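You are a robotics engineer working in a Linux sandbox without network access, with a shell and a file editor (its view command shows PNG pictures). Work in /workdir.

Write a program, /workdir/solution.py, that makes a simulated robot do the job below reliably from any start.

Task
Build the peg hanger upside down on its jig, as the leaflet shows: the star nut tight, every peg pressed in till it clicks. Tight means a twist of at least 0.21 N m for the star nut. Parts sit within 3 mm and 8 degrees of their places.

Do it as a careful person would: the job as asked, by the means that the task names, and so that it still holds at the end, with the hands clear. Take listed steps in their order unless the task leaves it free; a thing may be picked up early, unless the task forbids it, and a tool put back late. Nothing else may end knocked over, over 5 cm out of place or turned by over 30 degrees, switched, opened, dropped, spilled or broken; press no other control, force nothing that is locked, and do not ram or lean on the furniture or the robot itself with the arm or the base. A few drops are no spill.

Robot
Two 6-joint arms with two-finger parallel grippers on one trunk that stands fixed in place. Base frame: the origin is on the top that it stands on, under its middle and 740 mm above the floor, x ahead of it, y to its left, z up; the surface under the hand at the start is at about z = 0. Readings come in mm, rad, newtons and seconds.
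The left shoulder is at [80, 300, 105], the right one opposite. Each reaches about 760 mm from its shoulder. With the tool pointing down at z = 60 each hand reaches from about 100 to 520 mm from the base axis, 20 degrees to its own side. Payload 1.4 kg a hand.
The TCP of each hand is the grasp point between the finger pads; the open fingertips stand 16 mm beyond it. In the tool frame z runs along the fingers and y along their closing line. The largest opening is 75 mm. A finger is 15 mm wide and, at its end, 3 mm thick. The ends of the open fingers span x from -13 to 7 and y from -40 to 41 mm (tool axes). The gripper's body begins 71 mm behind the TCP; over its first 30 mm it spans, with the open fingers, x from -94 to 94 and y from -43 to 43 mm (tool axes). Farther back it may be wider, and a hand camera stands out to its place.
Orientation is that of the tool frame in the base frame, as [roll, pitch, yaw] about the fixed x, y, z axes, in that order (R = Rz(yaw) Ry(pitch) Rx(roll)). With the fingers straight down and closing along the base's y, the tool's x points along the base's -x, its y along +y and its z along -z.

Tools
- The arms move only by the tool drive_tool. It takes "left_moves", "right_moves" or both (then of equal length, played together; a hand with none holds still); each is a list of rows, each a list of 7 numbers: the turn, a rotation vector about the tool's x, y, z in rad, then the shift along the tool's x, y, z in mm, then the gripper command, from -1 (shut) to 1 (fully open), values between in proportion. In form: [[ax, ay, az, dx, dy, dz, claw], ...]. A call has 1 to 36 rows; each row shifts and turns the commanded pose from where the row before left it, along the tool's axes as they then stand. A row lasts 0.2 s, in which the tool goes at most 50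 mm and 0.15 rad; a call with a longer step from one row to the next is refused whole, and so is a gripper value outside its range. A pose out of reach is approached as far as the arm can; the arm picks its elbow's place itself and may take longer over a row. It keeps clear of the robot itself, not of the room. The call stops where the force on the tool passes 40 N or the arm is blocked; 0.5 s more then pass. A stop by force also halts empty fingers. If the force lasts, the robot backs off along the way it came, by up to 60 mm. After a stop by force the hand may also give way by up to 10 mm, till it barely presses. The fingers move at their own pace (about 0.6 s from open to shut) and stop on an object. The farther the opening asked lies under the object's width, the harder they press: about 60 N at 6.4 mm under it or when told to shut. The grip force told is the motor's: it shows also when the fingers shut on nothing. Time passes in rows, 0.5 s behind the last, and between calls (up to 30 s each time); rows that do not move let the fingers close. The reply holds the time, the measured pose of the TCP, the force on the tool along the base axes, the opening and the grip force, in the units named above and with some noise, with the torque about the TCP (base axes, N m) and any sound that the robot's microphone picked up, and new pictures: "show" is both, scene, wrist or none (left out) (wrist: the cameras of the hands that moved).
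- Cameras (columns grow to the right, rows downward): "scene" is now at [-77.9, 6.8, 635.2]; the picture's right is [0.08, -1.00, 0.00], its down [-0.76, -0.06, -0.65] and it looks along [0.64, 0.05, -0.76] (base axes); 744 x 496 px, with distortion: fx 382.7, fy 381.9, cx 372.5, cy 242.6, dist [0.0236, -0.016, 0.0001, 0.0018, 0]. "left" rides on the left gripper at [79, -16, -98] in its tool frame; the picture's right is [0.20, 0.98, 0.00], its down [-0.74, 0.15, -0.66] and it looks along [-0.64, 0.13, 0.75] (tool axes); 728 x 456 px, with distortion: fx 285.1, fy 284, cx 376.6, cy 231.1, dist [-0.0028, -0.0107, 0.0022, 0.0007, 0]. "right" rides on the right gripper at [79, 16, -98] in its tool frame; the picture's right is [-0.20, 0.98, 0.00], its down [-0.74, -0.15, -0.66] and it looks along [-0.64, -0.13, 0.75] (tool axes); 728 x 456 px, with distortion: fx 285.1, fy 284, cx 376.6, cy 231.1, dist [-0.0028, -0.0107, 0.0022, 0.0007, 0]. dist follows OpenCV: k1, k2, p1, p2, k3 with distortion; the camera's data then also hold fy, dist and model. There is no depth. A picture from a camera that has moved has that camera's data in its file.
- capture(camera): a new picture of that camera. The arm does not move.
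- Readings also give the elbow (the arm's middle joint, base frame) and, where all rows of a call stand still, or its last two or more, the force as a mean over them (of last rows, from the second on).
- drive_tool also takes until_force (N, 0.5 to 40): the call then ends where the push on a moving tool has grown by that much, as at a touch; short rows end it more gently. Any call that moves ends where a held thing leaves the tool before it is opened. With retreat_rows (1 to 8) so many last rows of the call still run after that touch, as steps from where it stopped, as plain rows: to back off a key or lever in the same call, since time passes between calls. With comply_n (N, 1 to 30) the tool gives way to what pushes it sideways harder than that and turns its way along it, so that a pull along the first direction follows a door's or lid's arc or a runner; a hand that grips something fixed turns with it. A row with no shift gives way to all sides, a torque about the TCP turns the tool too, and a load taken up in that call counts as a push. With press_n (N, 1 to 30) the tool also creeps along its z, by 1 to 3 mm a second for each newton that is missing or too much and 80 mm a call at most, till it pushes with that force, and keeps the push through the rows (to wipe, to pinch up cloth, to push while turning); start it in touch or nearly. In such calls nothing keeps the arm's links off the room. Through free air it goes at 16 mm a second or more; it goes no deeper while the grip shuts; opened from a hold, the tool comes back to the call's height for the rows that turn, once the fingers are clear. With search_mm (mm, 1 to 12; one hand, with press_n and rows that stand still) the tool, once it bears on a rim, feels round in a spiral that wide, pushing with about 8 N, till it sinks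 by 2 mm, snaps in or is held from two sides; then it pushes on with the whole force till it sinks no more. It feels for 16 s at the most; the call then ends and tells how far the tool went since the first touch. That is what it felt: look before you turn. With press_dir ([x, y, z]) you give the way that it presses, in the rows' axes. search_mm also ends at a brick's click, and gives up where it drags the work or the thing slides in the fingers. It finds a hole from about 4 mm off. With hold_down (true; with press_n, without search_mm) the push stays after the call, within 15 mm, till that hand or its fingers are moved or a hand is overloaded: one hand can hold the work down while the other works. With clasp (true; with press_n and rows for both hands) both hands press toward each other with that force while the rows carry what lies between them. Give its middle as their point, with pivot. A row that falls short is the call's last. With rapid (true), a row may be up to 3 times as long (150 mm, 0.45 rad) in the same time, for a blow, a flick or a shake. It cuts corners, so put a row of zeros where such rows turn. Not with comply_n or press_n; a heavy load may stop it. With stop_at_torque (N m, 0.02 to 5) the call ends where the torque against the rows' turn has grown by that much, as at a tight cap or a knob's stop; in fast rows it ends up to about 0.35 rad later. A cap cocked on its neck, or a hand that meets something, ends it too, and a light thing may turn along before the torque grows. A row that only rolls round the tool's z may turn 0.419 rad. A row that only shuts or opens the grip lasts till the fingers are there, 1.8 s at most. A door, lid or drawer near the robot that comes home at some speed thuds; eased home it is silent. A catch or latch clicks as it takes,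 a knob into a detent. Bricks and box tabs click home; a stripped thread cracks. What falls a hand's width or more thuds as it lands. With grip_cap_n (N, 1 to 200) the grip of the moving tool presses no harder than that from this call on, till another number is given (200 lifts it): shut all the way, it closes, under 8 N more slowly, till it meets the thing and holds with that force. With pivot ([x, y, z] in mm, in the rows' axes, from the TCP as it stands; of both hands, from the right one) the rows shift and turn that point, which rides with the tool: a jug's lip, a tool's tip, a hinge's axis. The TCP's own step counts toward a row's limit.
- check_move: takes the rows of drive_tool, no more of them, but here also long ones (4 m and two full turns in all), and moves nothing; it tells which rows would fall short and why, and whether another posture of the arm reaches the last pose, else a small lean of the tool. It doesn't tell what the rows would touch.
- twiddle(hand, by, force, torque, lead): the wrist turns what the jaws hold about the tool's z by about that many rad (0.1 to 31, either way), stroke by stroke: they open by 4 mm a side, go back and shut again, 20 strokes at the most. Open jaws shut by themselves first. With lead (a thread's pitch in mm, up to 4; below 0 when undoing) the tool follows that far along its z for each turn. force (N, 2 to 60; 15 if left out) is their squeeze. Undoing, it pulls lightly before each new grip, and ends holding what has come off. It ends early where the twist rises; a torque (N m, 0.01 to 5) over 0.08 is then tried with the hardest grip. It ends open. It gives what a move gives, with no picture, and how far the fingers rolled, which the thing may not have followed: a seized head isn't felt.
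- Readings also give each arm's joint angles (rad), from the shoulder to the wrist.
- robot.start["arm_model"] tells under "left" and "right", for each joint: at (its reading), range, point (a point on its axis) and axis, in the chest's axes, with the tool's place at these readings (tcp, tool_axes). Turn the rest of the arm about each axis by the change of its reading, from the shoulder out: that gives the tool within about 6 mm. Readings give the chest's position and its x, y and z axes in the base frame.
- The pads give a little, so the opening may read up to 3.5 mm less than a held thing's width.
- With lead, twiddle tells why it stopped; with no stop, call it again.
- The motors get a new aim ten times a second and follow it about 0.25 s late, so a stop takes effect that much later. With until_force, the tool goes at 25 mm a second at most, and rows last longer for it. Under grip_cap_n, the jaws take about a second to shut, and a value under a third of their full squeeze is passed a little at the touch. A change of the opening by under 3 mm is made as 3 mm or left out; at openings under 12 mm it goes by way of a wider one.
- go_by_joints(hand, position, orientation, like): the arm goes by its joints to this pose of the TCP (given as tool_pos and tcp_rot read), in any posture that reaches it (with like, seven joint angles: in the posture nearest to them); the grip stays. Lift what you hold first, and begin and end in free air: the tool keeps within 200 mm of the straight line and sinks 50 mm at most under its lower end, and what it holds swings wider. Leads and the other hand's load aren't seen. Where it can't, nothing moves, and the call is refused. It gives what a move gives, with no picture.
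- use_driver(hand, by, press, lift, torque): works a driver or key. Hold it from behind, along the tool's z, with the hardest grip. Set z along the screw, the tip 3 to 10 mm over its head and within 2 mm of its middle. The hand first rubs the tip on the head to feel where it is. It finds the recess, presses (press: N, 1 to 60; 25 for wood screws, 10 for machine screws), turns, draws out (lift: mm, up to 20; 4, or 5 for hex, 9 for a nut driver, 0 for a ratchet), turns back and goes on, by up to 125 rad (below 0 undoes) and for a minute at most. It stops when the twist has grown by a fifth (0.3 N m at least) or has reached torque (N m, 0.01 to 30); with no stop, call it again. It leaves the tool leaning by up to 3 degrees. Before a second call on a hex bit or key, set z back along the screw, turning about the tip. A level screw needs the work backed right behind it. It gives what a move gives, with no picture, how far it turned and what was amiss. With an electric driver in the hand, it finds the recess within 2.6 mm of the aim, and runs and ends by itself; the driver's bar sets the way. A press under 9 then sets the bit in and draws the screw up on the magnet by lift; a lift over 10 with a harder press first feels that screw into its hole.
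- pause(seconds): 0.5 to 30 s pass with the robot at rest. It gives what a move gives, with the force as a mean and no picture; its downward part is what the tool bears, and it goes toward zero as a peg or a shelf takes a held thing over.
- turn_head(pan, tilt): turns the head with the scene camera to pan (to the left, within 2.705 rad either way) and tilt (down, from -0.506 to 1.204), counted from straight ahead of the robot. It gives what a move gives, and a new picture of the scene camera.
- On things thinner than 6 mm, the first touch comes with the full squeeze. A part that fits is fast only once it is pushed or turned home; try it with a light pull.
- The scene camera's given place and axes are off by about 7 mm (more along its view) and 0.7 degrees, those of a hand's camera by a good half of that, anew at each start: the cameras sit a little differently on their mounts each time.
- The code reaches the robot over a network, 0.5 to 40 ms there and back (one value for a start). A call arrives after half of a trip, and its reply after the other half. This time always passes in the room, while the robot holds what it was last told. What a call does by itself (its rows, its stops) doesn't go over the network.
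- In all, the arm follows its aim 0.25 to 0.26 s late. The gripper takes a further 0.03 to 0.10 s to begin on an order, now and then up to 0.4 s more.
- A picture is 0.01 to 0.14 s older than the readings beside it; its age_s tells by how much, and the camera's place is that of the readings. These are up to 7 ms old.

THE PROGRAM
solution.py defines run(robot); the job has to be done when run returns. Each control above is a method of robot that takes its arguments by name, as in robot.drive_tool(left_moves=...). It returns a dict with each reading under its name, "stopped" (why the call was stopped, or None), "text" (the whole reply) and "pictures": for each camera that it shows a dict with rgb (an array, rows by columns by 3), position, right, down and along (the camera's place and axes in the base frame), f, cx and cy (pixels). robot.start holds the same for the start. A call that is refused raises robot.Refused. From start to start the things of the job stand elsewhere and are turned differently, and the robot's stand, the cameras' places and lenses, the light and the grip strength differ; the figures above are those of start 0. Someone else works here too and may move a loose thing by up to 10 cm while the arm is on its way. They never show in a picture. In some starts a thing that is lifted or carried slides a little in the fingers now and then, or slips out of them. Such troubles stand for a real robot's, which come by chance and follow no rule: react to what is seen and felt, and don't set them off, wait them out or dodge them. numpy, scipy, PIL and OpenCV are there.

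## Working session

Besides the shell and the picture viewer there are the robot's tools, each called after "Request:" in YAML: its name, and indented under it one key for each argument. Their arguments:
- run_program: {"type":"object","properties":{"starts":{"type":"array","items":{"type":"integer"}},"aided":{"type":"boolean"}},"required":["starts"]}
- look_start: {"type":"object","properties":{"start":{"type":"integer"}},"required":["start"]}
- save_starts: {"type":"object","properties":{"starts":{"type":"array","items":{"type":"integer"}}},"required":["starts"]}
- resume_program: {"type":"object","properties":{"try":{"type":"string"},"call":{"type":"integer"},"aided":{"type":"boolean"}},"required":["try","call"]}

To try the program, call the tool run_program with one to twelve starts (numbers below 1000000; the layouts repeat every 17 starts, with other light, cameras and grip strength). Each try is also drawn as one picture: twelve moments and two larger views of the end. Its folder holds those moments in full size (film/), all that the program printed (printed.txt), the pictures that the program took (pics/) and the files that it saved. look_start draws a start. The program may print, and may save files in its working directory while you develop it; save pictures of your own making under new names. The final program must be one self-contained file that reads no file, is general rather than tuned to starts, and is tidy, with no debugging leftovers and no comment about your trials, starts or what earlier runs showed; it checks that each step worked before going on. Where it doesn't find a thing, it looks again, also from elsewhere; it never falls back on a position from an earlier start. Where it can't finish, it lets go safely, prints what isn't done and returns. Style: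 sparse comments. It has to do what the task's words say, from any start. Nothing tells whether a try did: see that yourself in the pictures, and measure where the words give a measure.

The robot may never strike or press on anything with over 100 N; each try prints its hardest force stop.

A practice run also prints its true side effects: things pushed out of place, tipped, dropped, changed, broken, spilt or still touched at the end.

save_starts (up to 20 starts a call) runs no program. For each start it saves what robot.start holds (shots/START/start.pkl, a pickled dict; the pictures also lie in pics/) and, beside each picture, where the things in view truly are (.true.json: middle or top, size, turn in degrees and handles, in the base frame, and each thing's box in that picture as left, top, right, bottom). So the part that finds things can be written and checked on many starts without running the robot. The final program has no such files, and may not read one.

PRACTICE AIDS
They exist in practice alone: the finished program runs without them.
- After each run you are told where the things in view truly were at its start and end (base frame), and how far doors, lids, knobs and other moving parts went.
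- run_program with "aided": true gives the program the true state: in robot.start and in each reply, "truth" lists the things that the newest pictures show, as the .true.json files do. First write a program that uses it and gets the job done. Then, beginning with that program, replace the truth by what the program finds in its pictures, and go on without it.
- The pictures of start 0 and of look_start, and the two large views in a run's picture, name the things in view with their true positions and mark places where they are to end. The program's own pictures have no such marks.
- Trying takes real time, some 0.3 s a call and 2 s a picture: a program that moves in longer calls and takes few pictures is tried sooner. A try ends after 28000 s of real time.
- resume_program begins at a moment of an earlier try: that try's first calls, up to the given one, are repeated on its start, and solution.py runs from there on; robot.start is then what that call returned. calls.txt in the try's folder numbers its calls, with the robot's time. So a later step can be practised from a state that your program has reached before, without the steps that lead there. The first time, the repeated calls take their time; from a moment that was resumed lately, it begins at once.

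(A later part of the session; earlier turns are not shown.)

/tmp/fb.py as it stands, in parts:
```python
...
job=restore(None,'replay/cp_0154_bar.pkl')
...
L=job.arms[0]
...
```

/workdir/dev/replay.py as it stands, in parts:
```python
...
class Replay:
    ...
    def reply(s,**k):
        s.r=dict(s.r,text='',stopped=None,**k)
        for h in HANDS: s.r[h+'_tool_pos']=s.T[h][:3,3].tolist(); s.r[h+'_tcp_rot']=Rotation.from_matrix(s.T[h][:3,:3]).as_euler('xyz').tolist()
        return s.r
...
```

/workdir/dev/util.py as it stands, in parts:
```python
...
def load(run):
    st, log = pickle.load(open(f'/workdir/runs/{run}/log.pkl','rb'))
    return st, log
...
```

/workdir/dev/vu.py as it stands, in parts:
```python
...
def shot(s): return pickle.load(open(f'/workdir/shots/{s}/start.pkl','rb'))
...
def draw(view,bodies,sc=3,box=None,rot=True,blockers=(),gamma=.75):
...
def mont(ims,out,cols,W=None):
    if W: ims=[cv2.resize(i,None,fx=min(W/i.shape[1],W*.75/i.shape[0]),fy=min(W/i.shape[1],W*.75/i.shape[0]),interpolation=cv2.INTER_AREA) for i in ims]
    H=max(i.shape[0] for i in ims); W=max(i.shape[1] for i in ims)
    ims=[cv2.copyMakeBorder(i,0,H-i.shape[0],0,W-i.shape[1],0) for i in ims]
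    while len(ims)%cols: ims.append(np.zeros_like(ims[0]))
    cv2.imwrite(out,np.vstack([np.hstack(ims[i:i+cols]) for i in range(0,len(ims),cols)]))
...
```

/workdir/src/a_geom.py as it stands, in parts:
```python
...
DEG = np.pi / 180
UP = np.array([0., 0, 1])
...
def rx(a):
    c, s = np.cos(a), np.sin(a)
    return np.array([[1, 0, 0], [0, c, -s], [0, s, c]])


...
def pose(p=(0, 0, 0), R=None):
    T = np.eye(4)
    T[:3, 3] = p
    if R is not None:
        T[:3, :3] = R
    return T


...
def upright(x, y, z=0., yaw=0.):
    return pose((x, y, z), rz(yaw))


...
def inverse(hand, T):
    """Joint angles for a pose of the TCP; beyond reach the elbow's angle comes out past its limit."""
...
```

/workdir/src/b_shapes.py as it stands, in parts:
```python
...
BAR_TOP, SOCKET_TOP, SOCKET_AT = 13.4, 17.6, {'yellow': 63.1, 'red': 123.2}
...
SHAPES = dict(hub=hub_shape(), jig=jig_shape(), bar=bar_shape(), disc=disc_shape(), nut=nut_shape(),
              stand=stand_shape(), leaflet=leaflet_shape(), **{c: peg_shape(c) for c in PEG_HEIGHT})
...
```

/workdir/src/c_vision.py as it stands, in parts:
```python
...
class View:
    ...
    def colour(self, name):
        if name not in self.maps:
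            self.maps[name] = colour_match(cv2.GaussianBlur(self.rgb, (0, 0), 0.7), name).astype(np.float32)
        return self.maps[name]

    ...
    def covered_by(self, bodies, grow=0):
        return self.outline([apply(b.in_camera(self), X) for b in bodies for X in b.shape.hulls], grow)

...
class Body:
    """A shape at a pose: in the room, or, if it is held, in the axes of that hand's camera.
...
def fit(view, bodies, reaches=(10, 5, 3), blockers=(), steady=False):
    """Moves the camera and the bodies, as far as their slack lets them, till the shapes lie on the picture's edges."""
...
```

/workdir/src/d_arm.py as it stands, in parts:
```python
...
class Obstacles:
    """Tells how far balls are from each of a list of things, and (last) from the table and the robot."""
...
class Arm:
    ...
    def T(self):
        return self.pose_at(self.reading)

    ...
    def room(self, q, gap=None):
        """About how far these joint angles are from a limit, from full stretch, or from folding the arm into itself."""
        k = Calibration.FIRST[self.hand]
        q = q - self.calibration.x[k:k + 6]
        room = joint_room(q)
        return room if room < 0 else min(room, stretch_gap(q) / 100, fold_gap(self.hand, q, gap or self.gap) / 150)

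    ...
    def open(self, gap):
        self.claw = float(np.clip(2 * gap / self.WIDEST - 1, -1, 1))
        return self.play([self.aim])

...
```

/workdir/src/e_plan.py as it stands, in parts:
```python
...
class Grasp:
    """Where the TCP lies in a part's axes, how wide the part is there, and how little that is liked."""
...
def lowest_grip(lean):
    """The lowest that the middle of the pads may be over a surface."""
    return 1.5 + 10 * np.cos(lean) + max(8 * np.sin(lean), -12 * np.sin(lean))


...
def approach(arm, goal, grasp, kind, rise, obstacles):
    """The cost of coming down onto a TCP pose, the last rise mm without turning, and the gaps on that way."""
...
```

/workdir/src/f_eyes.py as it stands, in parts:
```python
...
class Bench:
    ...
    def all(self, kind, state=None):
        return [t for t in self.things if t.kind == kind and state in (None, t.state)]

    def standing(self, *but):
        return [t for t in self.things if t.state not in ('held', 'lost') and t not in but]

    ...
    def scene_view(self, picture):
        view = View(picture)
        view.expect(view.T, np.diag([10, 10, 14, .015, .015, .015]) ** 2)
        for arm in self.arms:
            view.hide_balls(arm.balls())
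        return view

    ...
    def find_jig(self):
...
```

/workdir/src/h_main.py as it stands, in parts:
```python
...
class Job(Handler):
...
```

```bash
cd /workdir && cat dev/show.py; cat dev/tr.sh; awk -F'[][]' '$2>=51 && $2<=66' runs/040_start169/trace.txt | cut -c1-220; echo; awk -F'[][]' '$2>=335 && $2<=350' runs/040_start203/trace.txt | cut -c1-220
```

```text
exec(open('/workdir/dev/vu.py').read())
# show.py run look[:kind[:half]] ...
L=looks(sys.argv[1]); ims=[]
for a in sys.argv[2:]:
    p=a.split(':'); v,B=unpack(L[int(p[0])])
    if len(p)==1: im=draw(v,B,1)
    else:
        kind=p[1].rstrip('*'); c=[b for b in B if b.kind.startswith(kind) and b.held==p[1].endswith('*')]
        b=min(c,key=lambda b:norm(b.in_camera(v)[:3,3])); half=int(p[2]) if len(p)>2 else 90
        im=around(v,B,apply(v.T@b.in_camera(v),b.shape.middle),half,max(2,round(300/half)))
    ims.append(im)
mont(ims,'/tmp/s.png',3 if len(ims)>4 else 2,640)
#!/bin/bash
# tr.sh run [lo hi]
awk -F'[][]' -v lo=${2:-0} -v hi=${3:-99999} '$2>=lo && $2<=hi' /workdir/runs/$1/trace.txt | egrep -v "track miss|look#|settle|hold moved|^\[[0-9]+\] +\. " | cut -c1-${W:-230}
[51] look#8 l cam [ 0.3 -0.2 -1.2  0.2 -0.0 -0.0] ji:0.72/59 ba:0.84/172 ba:0.82/187 di:0.81/104 ba:0.84/139 ba:0.86/92
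[51]    . inspect True bar[446, 372, 0]-66
[51] seek ends None bar[446, 372, 0]-66
[51] PICK left bar[506, 476, 0]-68 lean 15 w 16 at [33.5  0.0 18.8] heading 0 real 105
[54] look#9 l cam [-1.0  0.9  0.2  0.1 -0.0 -0.1] hu:0.72/171 ji:0.61/100 ba:0.86/166 ba:0.83/184 di:0.82/17 ba:0.85/165 ba:0.86/171
[56] look#10 l cam [-1.1 -0.7  0.5 -0.1 -0.2 -0.4] hu:0.72/155 ji:0.55/78 ba:0.80/215 ba:0.79/194 ba:0.85/167 ba:0.87/163
[58]       track miss [-0.8  0.3 -1.0 -0.1  0.2 -0.1] lead [ 0.6 -0.6 -0.2] F [5.0 2.0 1.8]
[59]       track miss [-0.7  0.9 -1.1 -0.0  0.1 -0.0] lead [ 1.0 -1.0  0.5] F [13.7  4.7  0.9]
[60]       track miss [-0.4 -0.5 -2.0 -0.1  0.2 -0.1] lead [ 1.4 -1.6  1.3] F [4.5 1.9 2.0]
[61]       track miss [-0.2  0.0 -0.4 -0.1 -0.4 -0.0] lead [ 1.6 -1.3  3.1] F [13.7  4.5  1.3]
[61]    settle True miss [-0.2  0.0 -0.4] lag [ -4.0   3.2 -18.9  11.0   1.3   6.7]
[62]    . shut 15.1 55.2
[64] look#11 l cam [ 0.0 -0.5  0.3 -0.1  0.1 -0.1] hu:0.75/164 ji:0.54/103 ba:0.79/203 ba:0.85/168 ba:0.86/180 ba*:0.90/154
[64]       hold moved (tool axes) [1.9 0.1 0.7] [-0.1  0.2  0.6] part at [112.4 297.8  41.6] [  0.3   0.0 -70.3]
[65]     drive_tool stopped in row 6 (left hand): the held thing left the tool; the commanded pose is now the measured one ['stopped in row 6 (left hand): the held thing left the tool; the commanded pose is now the measu
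[65] TROUBLE the hanger arm slipped out of the left hand
[65] SEEK bar[490, 410, 136]-53/tilt7 fell

[335] look#74 l cam [ 0.3 -0.8 -0.1  0.2  0.1  0.0] ji:0.25/15 di:0.79/164 ba:0.80/92
[335]    . inspect True disc[690, 227, 0]11
[335] PICK left disc[690, 227, 0]11 lean 45 w 26 at [-4.3  2.5 22.4] heading -30 real 469
[338] look#75 l cam [ 0.3 -1.4 -0.6  0.3  0.1  0.0] di:0.79/122
[340] look#76 l cam [ 0.2 -0.7 -0.2  0.1  0.0  0.0] di:0.85/234
[342]       track miss [-0.7  0.7 -3.9 -0.0  0.3 -0.1] lead [-0.2 -0.1  1.9] F [3.8 0.0 1.4]
[343]       track miss [-0.8  0.1 -1.3 -0.0  0.3 -0.0] lead [-0.0 -0.6  4.3] F [ 4.7  0.1 -0.4]
[344]       track miss [-1.1  0.0 -0.8  0.0  0.3 -0.0] lead [ 0.3 -0.8  5.2] F [ 4.6 -0.2  0.4]
[345]       track miss [ 0.0 -0.2 -1.3 -0.1 -0.5 -0.0] lead [ 0.8 -0.9  5.2] F [-0.2  0.6 -1.8]
[345]    settle True miss [ 0.0 -0.2 -1.3] lag [ -1.3  -4.7 -12.2   9.7   2.6   3.1]
[346]    . shut 22.9 54.8
[348] look#77 l cam [0.0 0.0 0.0 0.0 0.0 0.0] di*:0.63/176
[348]       hold moved (tool axes) [ 2.8 -0.2 -2.2] [ 0.1 -0.2  0.0] part at [295.1  40.5  43.6] [-0.2  0.1  7.7]
[349]     drive_tool stopped in row 11 (left hand): the held thing left the tool; the commanded pose is now the measured one ['stopped in row 11 (left hand): the held thing left the tool; the commanded pose is now the me
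[349] TROUBLE the lock disc slipped out of the left hand
[349] SEEK disc[501, 177, 197]4/tilt4 fell
```

View /workdir/runs/040_start203/film.png

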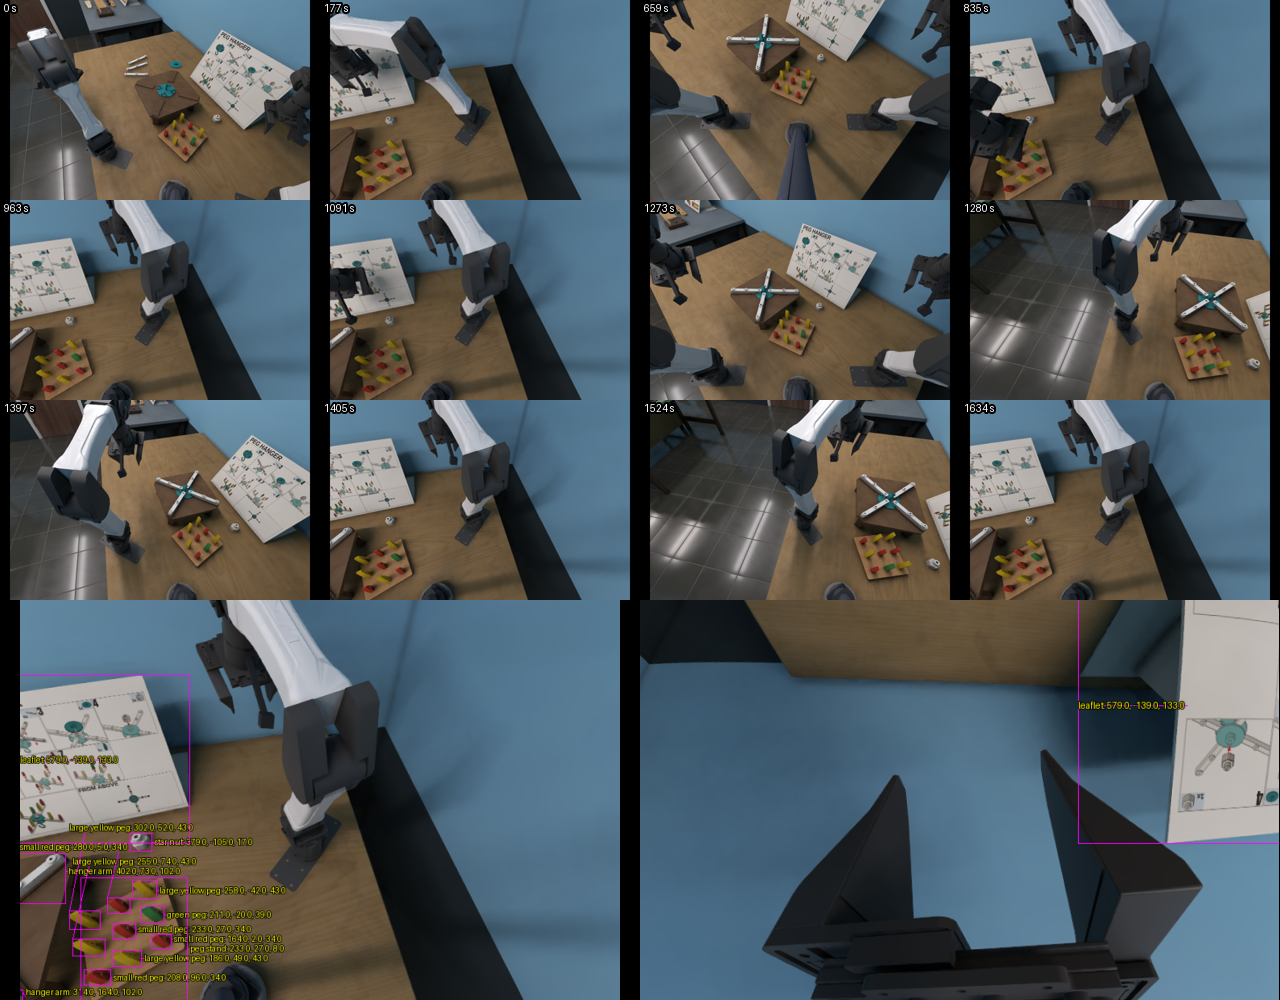

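```bash
cd /workdir && python dev/show.py 040_start203 77 78 79 80 81 82 83 84 85; awk -F'[][]' '$2>=349 && $2<=416' runs/040_start203/trace.txt | cut -c1-120 | head -20
```

```text
[349]     drive_tool stopped in row 11 (left hand): the held thing left the tool; the commanded pose is now the measured
[349] TROUBLE the lock disc slipped out of the left hand
[349] SEEK disc[501, 177, 197]4/tilt4 fell
[353] look#78 l cam [ 1.1  0.7 -0.7 -0.2  0.1  0.1] hu:0.68/138 ji:0.57/105 ba:0.90/21 ba:0.88/177 ba:0.83/206
[363] look#79 l cam [ 0.8  0.5  0.5 -0.2  0.1  0.2] ji:0.68/60 ba:0.82/193
[366] look#80 l cam [-1.2  0.0 -1.0  0.0 -0.2 -0.1] ji:0.79/52 ba:0.82/163
[369] look#81 l cam [ 2.5 -0.8 -0.3  0.4  0.3  0.4] ji:0.71/58 ba:0.85/85
[372] look#82 l cam [-0.9  0.4 -1.0 -0.2 -0.4 -0.2] hu:0.75/12 ji:0.77/81 ba:0.85/233 ba:0.87/50
[376] look#83 r cam [ 0.2  0.0  0.8 -0.1  0.1  0.1] hu:0.67/60 ji:0.65/102 st:0.83/20 ye:0.77/82 ye:0.73/89 re:0.84/68 b
[380] look#84 l cam [0.0 0.0 0.0 0.0 0.0 0.0] 
[383] look#85 l cam [-1.0  0.1  0.1 -0.2 -0.2 -0.2] hu:0.71/124 ji:0.70/122 ye:0.78/8 ye:0.72/36 ba:0.84/206 ba:0.84/103
[386] look#86 l cam [0.0 0.0 0.0 0.0 0.0 0.0] 
[389] look#87 l cam [ 2.0 -0.0  2.9  0.2  0.5  0.3] hu:0.70/56 ji:0.65/97 st:0.78/62 ye:0.77/92 ye:0.59/44 ye:0.78/58 ye
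[392] look#88 l cam [ 0.4 -0.2  0.1  0.0  0.2  0.4] hu:0.64/25 ji:0.65/128 st:0.71/66 ye:0.69/74 ye:0.76/70 ye:0.79/50 y
[395] look#89 l cam [0.0 0.0 0.0 0.0 0.0 0.0] 
[398] look#90 l cam [0.0 0.0 0.0 0.0 0.0 0.0] 
[402] look#91 r cam [ 0.4 -0.0 -0.3  0.0  0.0  0.1] ji:0.60/42 nu:0.73/107 ba:0.87/34
[405] look#92 r cam [ 0.2  0.4  0.0 -0.2  0.1  0.1] ji:0.54/66 st:0.81/48 ye:0.76/82 ye:0.80/36 ye:0.60/15 re:0.74/61 re
[408] look#93 r cam [0.0 0.0 0.0 0.0 0.0 0.0] 
[412] look#94 r cam [-0.1 -0.3 -0.3  0.1 -0.1  0.0] ji:0.40/102 st:0.83/62 ye:0.82/92 ye:0.74/54 ye:0.76/56 ye:0.61/31 r
```

View /tmp/s.png

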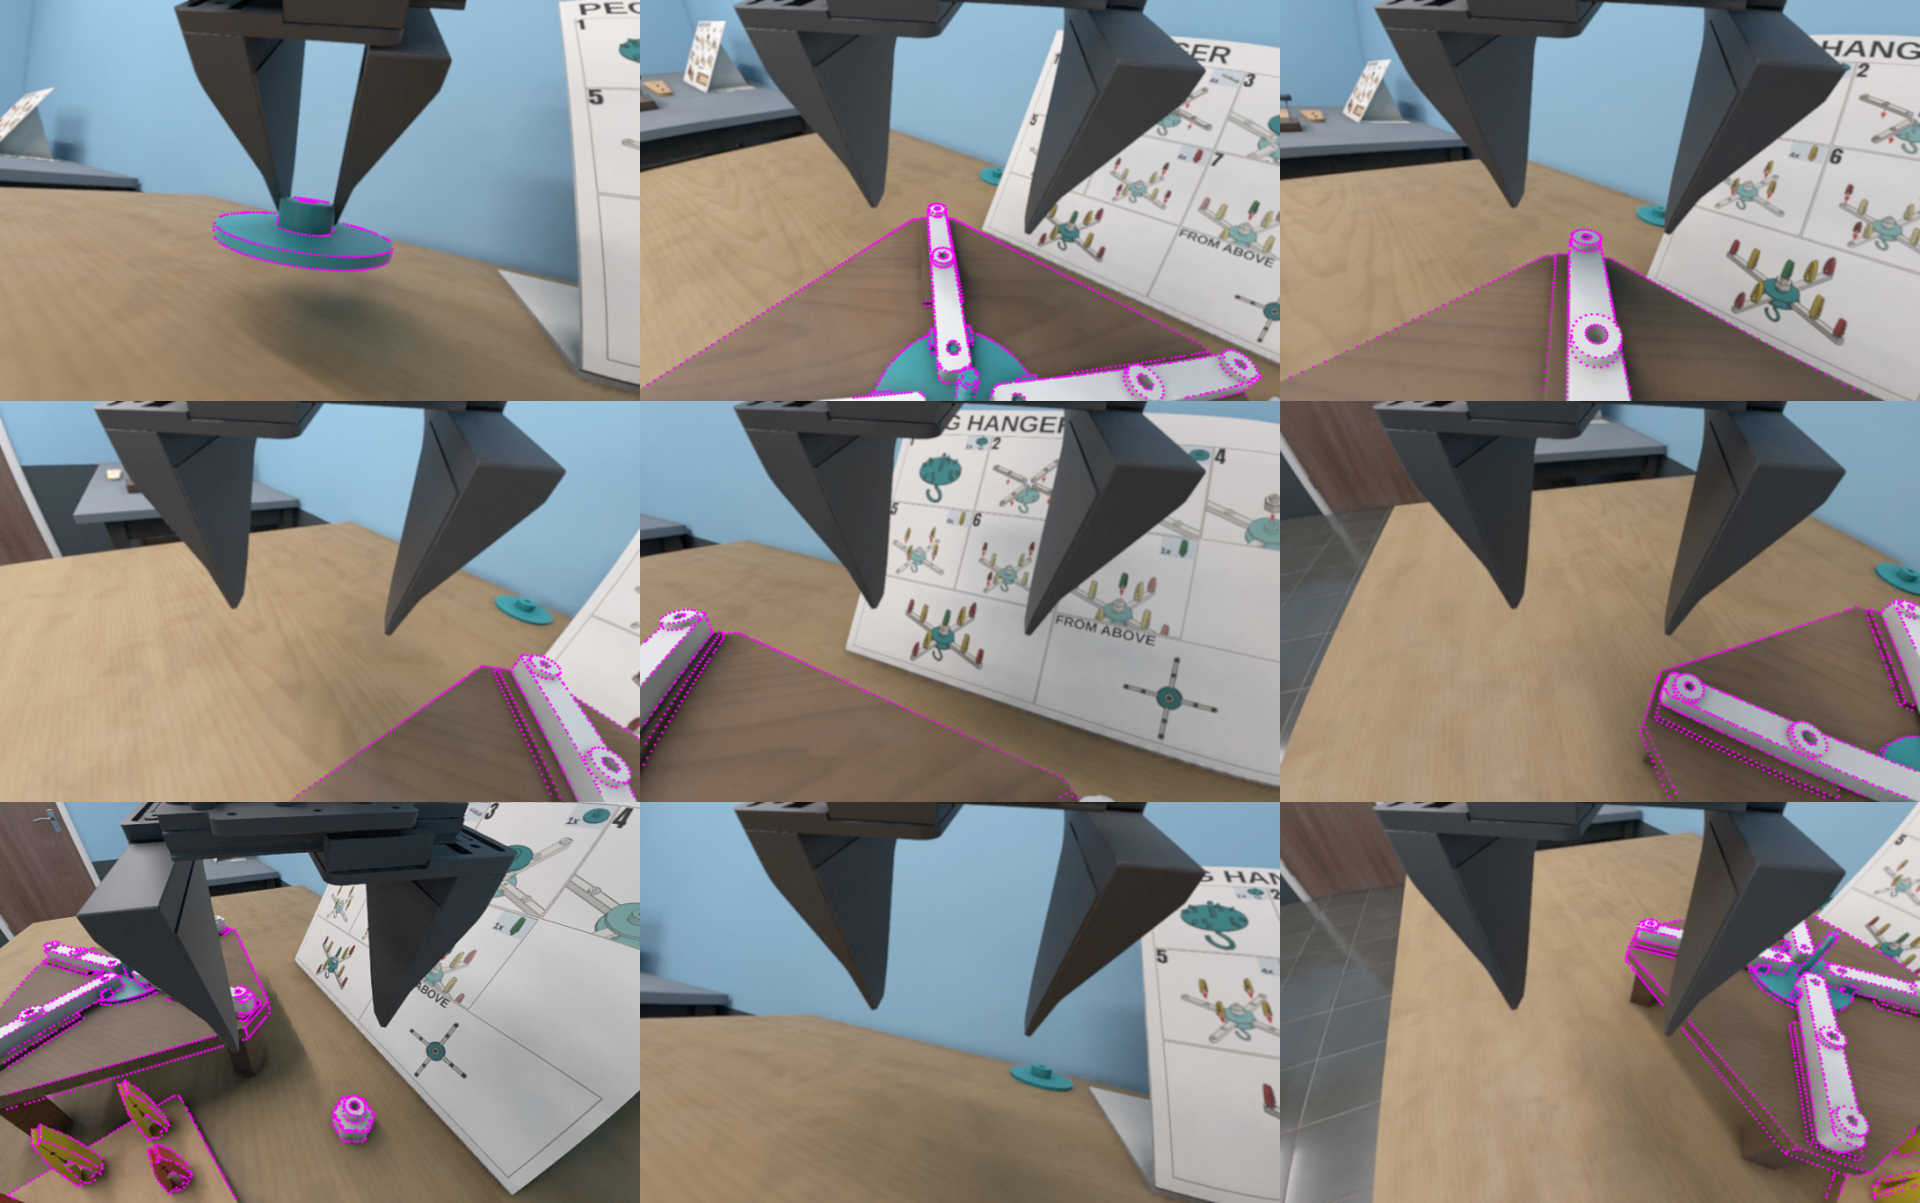

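```bash
cd /workdir && awk -F'[][]' '$2>=168 && $2<=180' runs/040_start169/trace.txt | cut -c1-150 | tail -12; awk -F'[][]' '$2>=186 && $2<=203' runs/040_start186/trace.txt | cut -c1-150;  awk -F'[][]' '$2>=244 && $2<=255 || $2>=273 && $2<=284' runs/040_start203/trace.txt | cut -c1-150; cat > /tmp/c.py <<'E'
import pickle,sys,numpy as np
np.set_printoptions(suppress=True,precision=1)
C=pickle.load(open(f'/workdir/runs/{sys.argv[1]}/calls.pkl','rb')); h=sys.argv[4] if len(sys.argv)>4 else 'left'
for i in range(int(sys.argv[2])-1,int(sys.argv[3])):
    t,k,r=C[i]; print(i+1,t,len(k.get(h+'_moves',[])),r[h+'_tool_pos'],r[h+'_force'],r[h+'_finger_gap'])
E
python /tmp/c.py 040_start169 177 179; python /tmp/c.py 040_start186 200 202; python /tmp/c.py 040_start203 252 254; python /tmp/c.py 040_start203 281 283
```

```text
[168] MAKE_WAY bar[553, 364, 11]160/tilt89 fell
[168] TROUBLE no hand can get at the hanger arm
[168] MAKE_WAY bar[615, 514, 0]-31 
[168] DRAG bar[615, 514, 0]-31 
[171] look#31 l cam [-0.7 -0.7 -0.4  0.2  0.0 -0.3] di:0.87/68 ba:0.86/185
[173] look#32 l cam [-0.1 -0.8 -0.2  0.1  0.0 -0.1] di:0.86/32 ba:0.84/228
[175]       track miss [ 0.2 -0.3 -1.3  0.0 -0.0 -0.0] lead [ 0.0 -0.5  1.0] F [6.5 2.0 0.8]
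[176]       track miss [ 0.9  0.3  2.7  0.1 -0.2 -0.0] lead [-0.2 -0.4  1.9] F [8.0 3.9 1.6]
[177]       track miss [-0.3 -0.2  0.1  0.1 -0.1  0.0] lead [-0.7 -0.5  0.2] F [-4.0 -1.0  1.0]
[177]    settle True miss [-0.3 -0.2  0.1] lag [-0.2 -3.4  6.3 -4.2  0.9  3.5]
[180] drag ends True bar[545, 473, 0]-30
[180] make_way ends None bar[545, 473, 0]-30
[188] look#35 l cam [-0.6 -0.7 -0.2  0.2 -0.0 -0.2] ba:0.87/191 di:0.87/58
[190] look#36 l cam [-0.4 -0.9 -0.2  0.1 -0.0 -0.2] ba:0.83/234 di:0.85/36
[192]       track miss [ 1.5  0.4  5.2  0.2 -0.4 -0.0] lead [ 0.2  0.8 -0.6] F [11.8  4.9  1.4]
[193]       track miss [-1.2 -0.1 -1.4  0.0  0.1 -0.0] lead [-0.6  0.6 -3.9] F [-11.7  -5.7  -1.7]
[194]       track miss [ 0.1  0.3  2.8  0.2 -0.2 -0.1] lead [ 0.1  0.7 -3.1] F [-0.5 -0.9  1.1]
[195]       track miss [ 0.7  0.5  2.3  0.2 -0.3 -0.0] lead [ 0.1  0.6 -5.1] F [0.6 0.4 1.3]
[196]       track miss [-1.0 -0.4 -0.6 -0.1  0.3  0.0] lead [-0.3  0.3 -5.1] F [-2.9 -1.3 -0.1]
[197]       track miss [ 2.4 -0.8  0.6  0.1 -0.0 -0.0] lead [ 0.5  0.6 -4.6] F [10.3  4.9  0.3]
[198]       track miss [ 1.3  1.3 -0.5  0.2 -0.2  0.2] lead [-1.2  1.6 -5.2] F [5.5 1.5 1.8]
[199]       track miss [ 0.8  1.1 -1.0 -0.0 -0.1  0.1] lead [-2.1  0.7 -5.0] F [-1.3  0.1 -0.9]
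[200]       track miss [ 0.8  1.1 -0.2 -0.0 -0.1  0.1] lead [-2.6  0.1 -4.5] F [10.3  4.3  0.6]
[200]    settle False miss [ 0.8  1.1 -0.2] lag [ 1.6 -0.1  9.3  6.6 -4.6 -2.4]
[203] drag ends True bar[510, 456, 0]-30
[203] make_way ends None bar[510, 456, 0]-30
[246] look#53 l cam [-0.6 -0.9 -0.1  0.2 -0.0 -0.2] ba:0.85/188 di:0.89/46
[248] look#54 l cam [-0.5 -0.0  0.2 -0.0 -0.0 -0.1] ba:0.78/247 di:0.90/20
[250]       track miss [ 0.8  0.1  4.6  0.1 -0.2 -0.1] lead [ 0.2  0.6 -0.1] F [1.1 0.5 0.7]
[251]       track miss [ 0.8  0.2  2.0 -0.0 -0.2 -0.2] lead [-0.1  0.7 -2.8] F [-0.9 -0.8  0.9]
[252]       track miss [-0.3 -0.5 -0.3 -0.1 -0.0 -0.1] lead [-0.4  0.6 -4.1] F [-0.9 -0.3  1.2]
[252]    settle True miss [-0.3 -0.5 -0.3] lag [  0.2   4.0   7.5 -11.5   6.2   3.5]
[255] drag ends True bar[509, 455, 0]-30
[255] make_way ends None bar[509, 455, 0]-30
[275] look#62 l cam [0.0 0.0 0.0 0.0 0.0 0.0] ba:0.83/278
[277] look#63 l cam [-1.5  0.3 -0.8  0.1 -0.1 -0.2] ba:0.83/308
[279]       track miss [-0.2 -0.7  0.7  0.2  0.0  0.0] lead [-0.5  0.3 -2.8] F [-3.3 -1.5  0.6]
[280]       track miss [ 0.0 -0.1  0.1 -0.2 -0.0  0.0] lead [-0.3  0.8 -3.3] F [-1.3 -1.2  1.1]
[281]       track miss [ 0.7  0.2  0.3 -0.0 -0.0  0.0] lead [-0.3  0.9 -3.4] F [-1.0 -0.6  2.0]
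[281]    settle True miss [0.7 0.2 0.3] lag [ 2.8  6.9  1.3 -3.5 -4.6 -2.1]
[284] drag ends True bar[508, 457, 0]-30
[284] make_way ends None bar[508, 457, 0]-30
177 drive_tool 1 [641.2, 490.2, 46.0] [-4.0, -1.0, 1.0] 0.0
178 drive_tool 24 [569.0, 456.9, 28.6] [9.9, 4.8, 1.3] 0.0
179 drive_tool 7 [570.5, 454.1, 37.0] [2.1, 1.5, -0.9] 0.0
200 drive_tool 1 [642.7, 493.2, 45.2] [10.3, 4.3, 0.6] 0.0
201 drive_tool 31 [531.7, 439.5, 28.4] [8.0, 4.4, 0.6] 0.0
202 drive_tool 6 [533.5, 436.4, 38.2] [-7.2, -3.2, -0.9] 0.0
252 drive_tool 1 [640.6, 491.8, 44.6] [-0.9, -0.3, 1.2] 0.0
253 drive_tool 31 [531.9, 440.2, 28.5] [9.8, 4.1, 1.6] 0.0
254 drive_tool 6 [533.2, 436.2, 37.9] [7.2, 3.4, -1.8] 0.0
281 drive_tool 1 [630.9, 491.5, 40.9] [-1.0, -0.6, 2.0] 0.0
282 drive_tool 31 [526.1, 438.0, 35.7] [3.5, 2.6, 4.1] 0.0
283 drive_tool 6 [525.3, 435.7, 38.9] [1.1, 1.2, 0.1] 0.0
```

```bash
cd /workdir && cat > /tmp/fb2.py <<'E'
exec(open('/tmp/fb.py').read().split("print([(_where")[0])
part=job.all('bar','loose')[0]; L=job.arms[0]
for x in (0,36):
 for side,yaw in ((0,0),(10,0),(15,0),(20,0),(0,10),(0,15),(0,25),(10,10)):
  o=[]
  for lean in (35,40,45):
    g=Grasp((x,0,lowest_grip(lean*DEG)),yaw*DEG,lean*DEG,16,2,13)
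    g.T=pose(UP*(BAR_TOP/2+side*.2),rx(side*DEG))@pose(-UP*BAR_TOP/2)@g.T
    q=inverse('left',part.T@g.T)
    w=approach(L,part.T@g.T,g,'bar',6,Obstacles(job.standing(part)))
    o.append(f'{lean}: {L.room(q,29):.2f} '+(f'{w[0]:.1f}/{w[1].min():.1f}' if w else '-'))
  print(x,side,yaw,o)
E
python /tmp/fb2.py; cat dev/drop.py | head -40; cat dev/e9.py
```

```text
0 0 0 ['35: -0.41 -', '40: -0.30 -', '45: 0.03 -']
0 10 0 ['35: 0.11 5.0/6.1', '40: 0.23 2.7/6.2', '45: 0.35 2.5/6.2']
0 15 0 ['35: 0.27 2.4/5.7', '40: 0.39 2.3/5.8', '45: 0.50 2.3/5.8']
0 20 0 ['35: 0.43 2.2/5.4', '40: 0.55 2.2/5.5', '45: 0.65 2.3/5.5']
0 0 10 ['35: -0.29 -', '40: 0.07 108.9/6.9', '45: 0.23 2.8/7.0']
0 0 15 ['35: -0.08 -', '40: 0.15 3.5/6.9', '45: 0.31 2.5/7.0']
0 0 25 ['35: 0.07 108.8/6.8', '40: 0.26 2.4/6.9', '45: 0.45 2.2/7.0']
0 10 10 ['35: 0.24 2.5/6.1', '40: 0.40 2.3/6.2', '45: 0.54 2.3/4.1']
36 0 0 ['35: -0.56 -', '40: -0.44 -', '45: -0.33 -']
36 10 0 ['35: -0.30 -', '40: 0.04 -', '45: 0.17 3.4/6.2']
36 15 0 ['35: 0.07 110.6/5.7', '40: 0.19 3.0/5.8', '45: 0.31 2.6/5.8']
36 20 0 ['35: 0.22 2.7/5.4', '40: 0.34 2.4/5.4', '45: 0.46 2.4/5.5']
36 0 10 ['35: -0.45 -', '40: -0.31 -', '45: 0.05 116.6/7.0']
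36 0 15 ['35: -0.40 -', '40: -0.19 -', '45: 0.13 4.0/7.0']
36 0 25 ['35: -0.33 -', '40: 0.07 110.9/6.9', '45: 0.25 2.6/7.0']
36 10 10 ['35: 0.04 -', '40: 0.20 2.9/6.2', '45: 0.35 2.5/4.1']
START = int((re.findall(r'start(\d+)', os.getcwd()) or [0])[-1])
_dice = np.random.default_rng(START)
PEGS_ONLY = START % 2 == 0
DROPS = {k: (int(_dice.integers(COUNT[k])), float(_dice.choice([0, .35, .7, 1]))) for k in (('yellow', 'red', 'green') if PEGS_ONLY else ('bar', 'disc', 'nut'))}
def _drop(job, arm, place, entry):
    kind = arm.held.kind
    if kind in DROPS and len(job.all(kind, 'placed')) == DROPS[kind][0]:
        f = DROPS.pop(kind)[1]
        near = inverse(arm.hand, job.tool_for(arm, place(), entry + 9))
        path, step = route(arm, arm.lifted(near, forward(arm.hand, near)[2, 3] + 25), job.obstacles(arm))
        aims = arm.rows_to(map(arm.as_read, path), step); k = int(f * len(aims))
        rows = ([arm.aim] + aims)[:k + 1]
        if rows[:-2]: arm.play(rows[:-2])
        held, arm.held, arm.claw = arm.held, None, (arm.gap + 10) / 37.5 - 1
        arm.play(rows[-2:]); arm.claw = -1.; arm.play([arm.aim] * 3); arm.held = held
        say('DROPPED', kind, f, arm.T[:3, 3]); print('dropped', kind, f, arm.T[:3, 3].round())
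        arm.play([arm.aim])
_wrap(Job, 'bring_over', before=_drop)
_left = Job.left_to_do
if not PEGS_ONLY: Job.left_to_do = lambda s: [x for x in _left(s) if x in ('bar', 'disc', 'nut')]
def experiment(robot):
    print(os.getcwd()[-14:], DROPS)
    whole(Job(robot))
def experiment(robot):
    import glob
    pos = np.array(robot.start['left_tool_pos']) ; rp = np.array(robot.start['right_tool_pos'])
    best = min(glob.glob('/workdir/runs/03[02]_start*/cp_*disc_held.pkl'), key=lambda f: (lambda r: norm(np.array(r['left_tool_pos']) - pos) + norm(np.array(r['right_tool_pos']) - rp))(pickle.load(open(f, 'rb'))['reply']))
    print(best)
    job = restore(robot, best[len('/workdir/runs/'):])
    arm = next(a for a in job.arms if a.held)
    part = arm.held
    chosen = cheapest(job.seat_ways([held_key(arm)], part)[0])[2]
    place = lambda: job.seat_near('disc', chosen)
    _wrap(Job, 'lower', after=lambda s, r, arm, T: say('   lowered to', round(r, 1), (arm.T @ arm.hold - place())[:2, 3]))
    _wrap(Job, 'work_down', before=lambda s, arm, T: print('WORK DOWN from', round(s.height(arm, T), 1)))
    rng = np.random.default_rng(1)
    job.bring_over(arm, place, ENTRY['disc'])
    for k in range(24):
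        d = np.r_[rng.normal(0, .4, 2), 0] * (k > 0)
        n = NCALL[0]
        print(d[:2], round(job.feel_in(arm, shifted(place(), d)), 1), NCALL[0] - n, end='; ')
        arm.slide(job.tool_for(arm, place(), 36), 6)
```

```bash
cd /workdir && sed -n 260,323p src/c_vision.py; cat > /tmp/fs3.py <<'E'
exec(open('/workdir/dev/vu.py').read())
ims=[]
for run,n,T in (('040_start169',12,upright(394,648,0,54*DEG)),('040_start186',19,upright(393,513,0,20*DEG)),('040_start203',13,upright(516,-74,0,-132*DEG))):
    fs=sorted(glob.glob(f'/workdir/runs/{run}/pics/*scene.png'),key=lambda f:int(f.split('/')[-1].split('_')[0]))
    fs=[f for f in fs if int(f.split('/')[-1].split('_')[0])<=n]
    def pic(f):
        p=json.load(open(f[:-3]+'json')); p['rgb']=cv2.imread(f)[...,::-1]; return p
    class R: start=shot(0)
    job=Job(R); job.link.reply['pictures']['scene']=pic(fs[0]); job.find_jig()
    for arm in job.arms: arm.balls=lambda: np.array([[0,0,-900.,1]])
    best=(0,)
    for f in fs[1:]:
        v=job.scene_view(pic(f)); fit(v,[Body(t.shape,t.T) for t in job.things[:2]],(12,6,3))
        b=Body(SHAPES['bar'],T); fit(v,[b],(3,),[Body(k.shape,k.T) for k in job.things],steady=True)
        rim=v.covered_by([b],5)&~v.covered_by([b],2); ins=v.covered_by([b])
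        if b.support>best[0]: best=b.support,b.seen,v.colour('white')[ins].mean(),v.colour('white')[rim].mean(),draw(v,[b],1,rot=False)
    print(best[:4]); ims.append(best[4])
mont(ims,'/tmp/s.png',3,620)
E
python /tmp/fs3.py
```

```text
        shift = np.linalg.lstsq(slopes, np.subtract(best, reach), rcond=.05)[0]
        body.T = body.expected = shifted(body.T, np.r_[shift, 0])


def pattern_scores(view, image, inside, outside, places, yaws, strict=1.):
    """How much more of the image's colour lies at the inside points than at the outside ones, by place and yaw."""
    image = np.where(view.hidden, UNSEEN, image).astype(np.float32)
    points, to_camera = np.vstack([inside, outside]), inv(view.T)
    origins = apply(to_camera, places).astype(np.float32)[:, None]
    scores = np.zeros((len(places), len(yaws)))
    for k, yaw in enumerate(yaws):
        uv = view.pixels(origins + (points @ (to_camera[:3, :3] @ rz(yaw)).T).astype(np.float32)).astype(np.float32)
        value = cv2.remap(image, uv[..., 0], uv[..., 1], cv2.INTER_LINEAR, borderValue=UNSEEN)
        scores[:, k] = value[:, :len(inside)].mean(1) - ramp(value[:, len(inside):], UNSEEN, 1).sum(1) * strict / max(len(outside), 1)
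    return scores


def grid_round(near, within, pitch, z):
    steps = np.arange(-within, within + 1., pitch)
    return at_level(np.stack(np.meshgrid(steps, steps), -1).reshape(-1, 2) + near[:2], z)


def coloured_places(view, image, z, pitch, near, within):
    """Grid points at height z whose pixels have the colour."""
    X = grid_round(near, within, pitch, z)
    C = apply(inv(view.T), X)
    uv = view.pixels(C)
    keep = (C[:, 2] > 30) & (norm(C[:, :2]) < 1.7 * C[:, 2]) & view.shows(uv)
    keep &= (np.min([norm(X - base) for base in BASE.values()], 0) < REACH) & (X[:, 0] > 0) & (norm(X[:, :2]) > 80)
    X, ij = X[keep], uv[keep].round().astype(int)
    X = X[image[ij[:, 1], ij[:, 0]] > 0.4]
    return X[::1 + len(X) // 12000]


def best_places(scores, places, yaws, spacing, count, least):
    top, found = scores.max(1), []
    while len(found) < count and len(top) and top.max() > least:
        i = top.argmax()
        found.append((upright(*places[i], yaws[scores[i].argmax()]), top[i]))
        top[norm(places - places[i]) < spacing] = -1
    return found


def search(view, image, shape, rest, near, within, count, yaws):
    """Likely poses of a shape that lies as in the pose rest, but anywhere and at any of the yaws."""
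    corners = apply(rest, shape.corners)
    low, high = corners.min(0), corners.max(0)
    middle = (low + high) / 2
    hull = corners[ConvexHull(corners[:, :2]).vertices, :2] - middle[:2]
    ends = np.roll(hull, -1, 0)
    run = np.r_[0, np.cumsum(norm(ends - hull))]
    at = np.linspace(0, run[-1], 24, endpoint=False)
    rim = np.stack([np.interp(at, run, np.r_[hull[:, k], hull[0, k]]) for k in (0, 1)], 1)
    away = unit(np.roll(rim, -1, 0) - np.roll(rim, 1, 0))[:, ::-1] * [1, -1]
    narrow = (high - low)[:2].min()
    level = low[2] + min(high[2] - low[2], 22) * .55
    inside = at_level(np.vstack([rim - away * min(.3 * narrow, 6), rim[::3] / 2]), 0)
    outside = at_level(rim + away * (4 + (high[2] - low[2]) * .5 if high[2] - low[2] < 35 else 14), 0)
    places = coloured_places(view, image, level, 3., near, within)
    if not len(places):
        return []
    scores = pattern_scores(view, image, inside, outside, places, yaws, 2)
    origin = pose(-np.r_[middle[:2], level]) @ rest
    return [T @ origin for T, _ in best_places(scores, places, yaws, max(narrow * .7, 12), count, .38)]
(np.float64(0.20409466438845725), np.float64(45.0), np.float32(0.6126182), np.float32(0.4459963))
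(np.float64(0.031961751960776254), np.float64(61.2), np.float32(0.00018641738), np.float32(0.0))
(np.float64(0.6754492001210443), np.float64(14.0), np.float32(0.9999619), np.float32(0.31799865))
```

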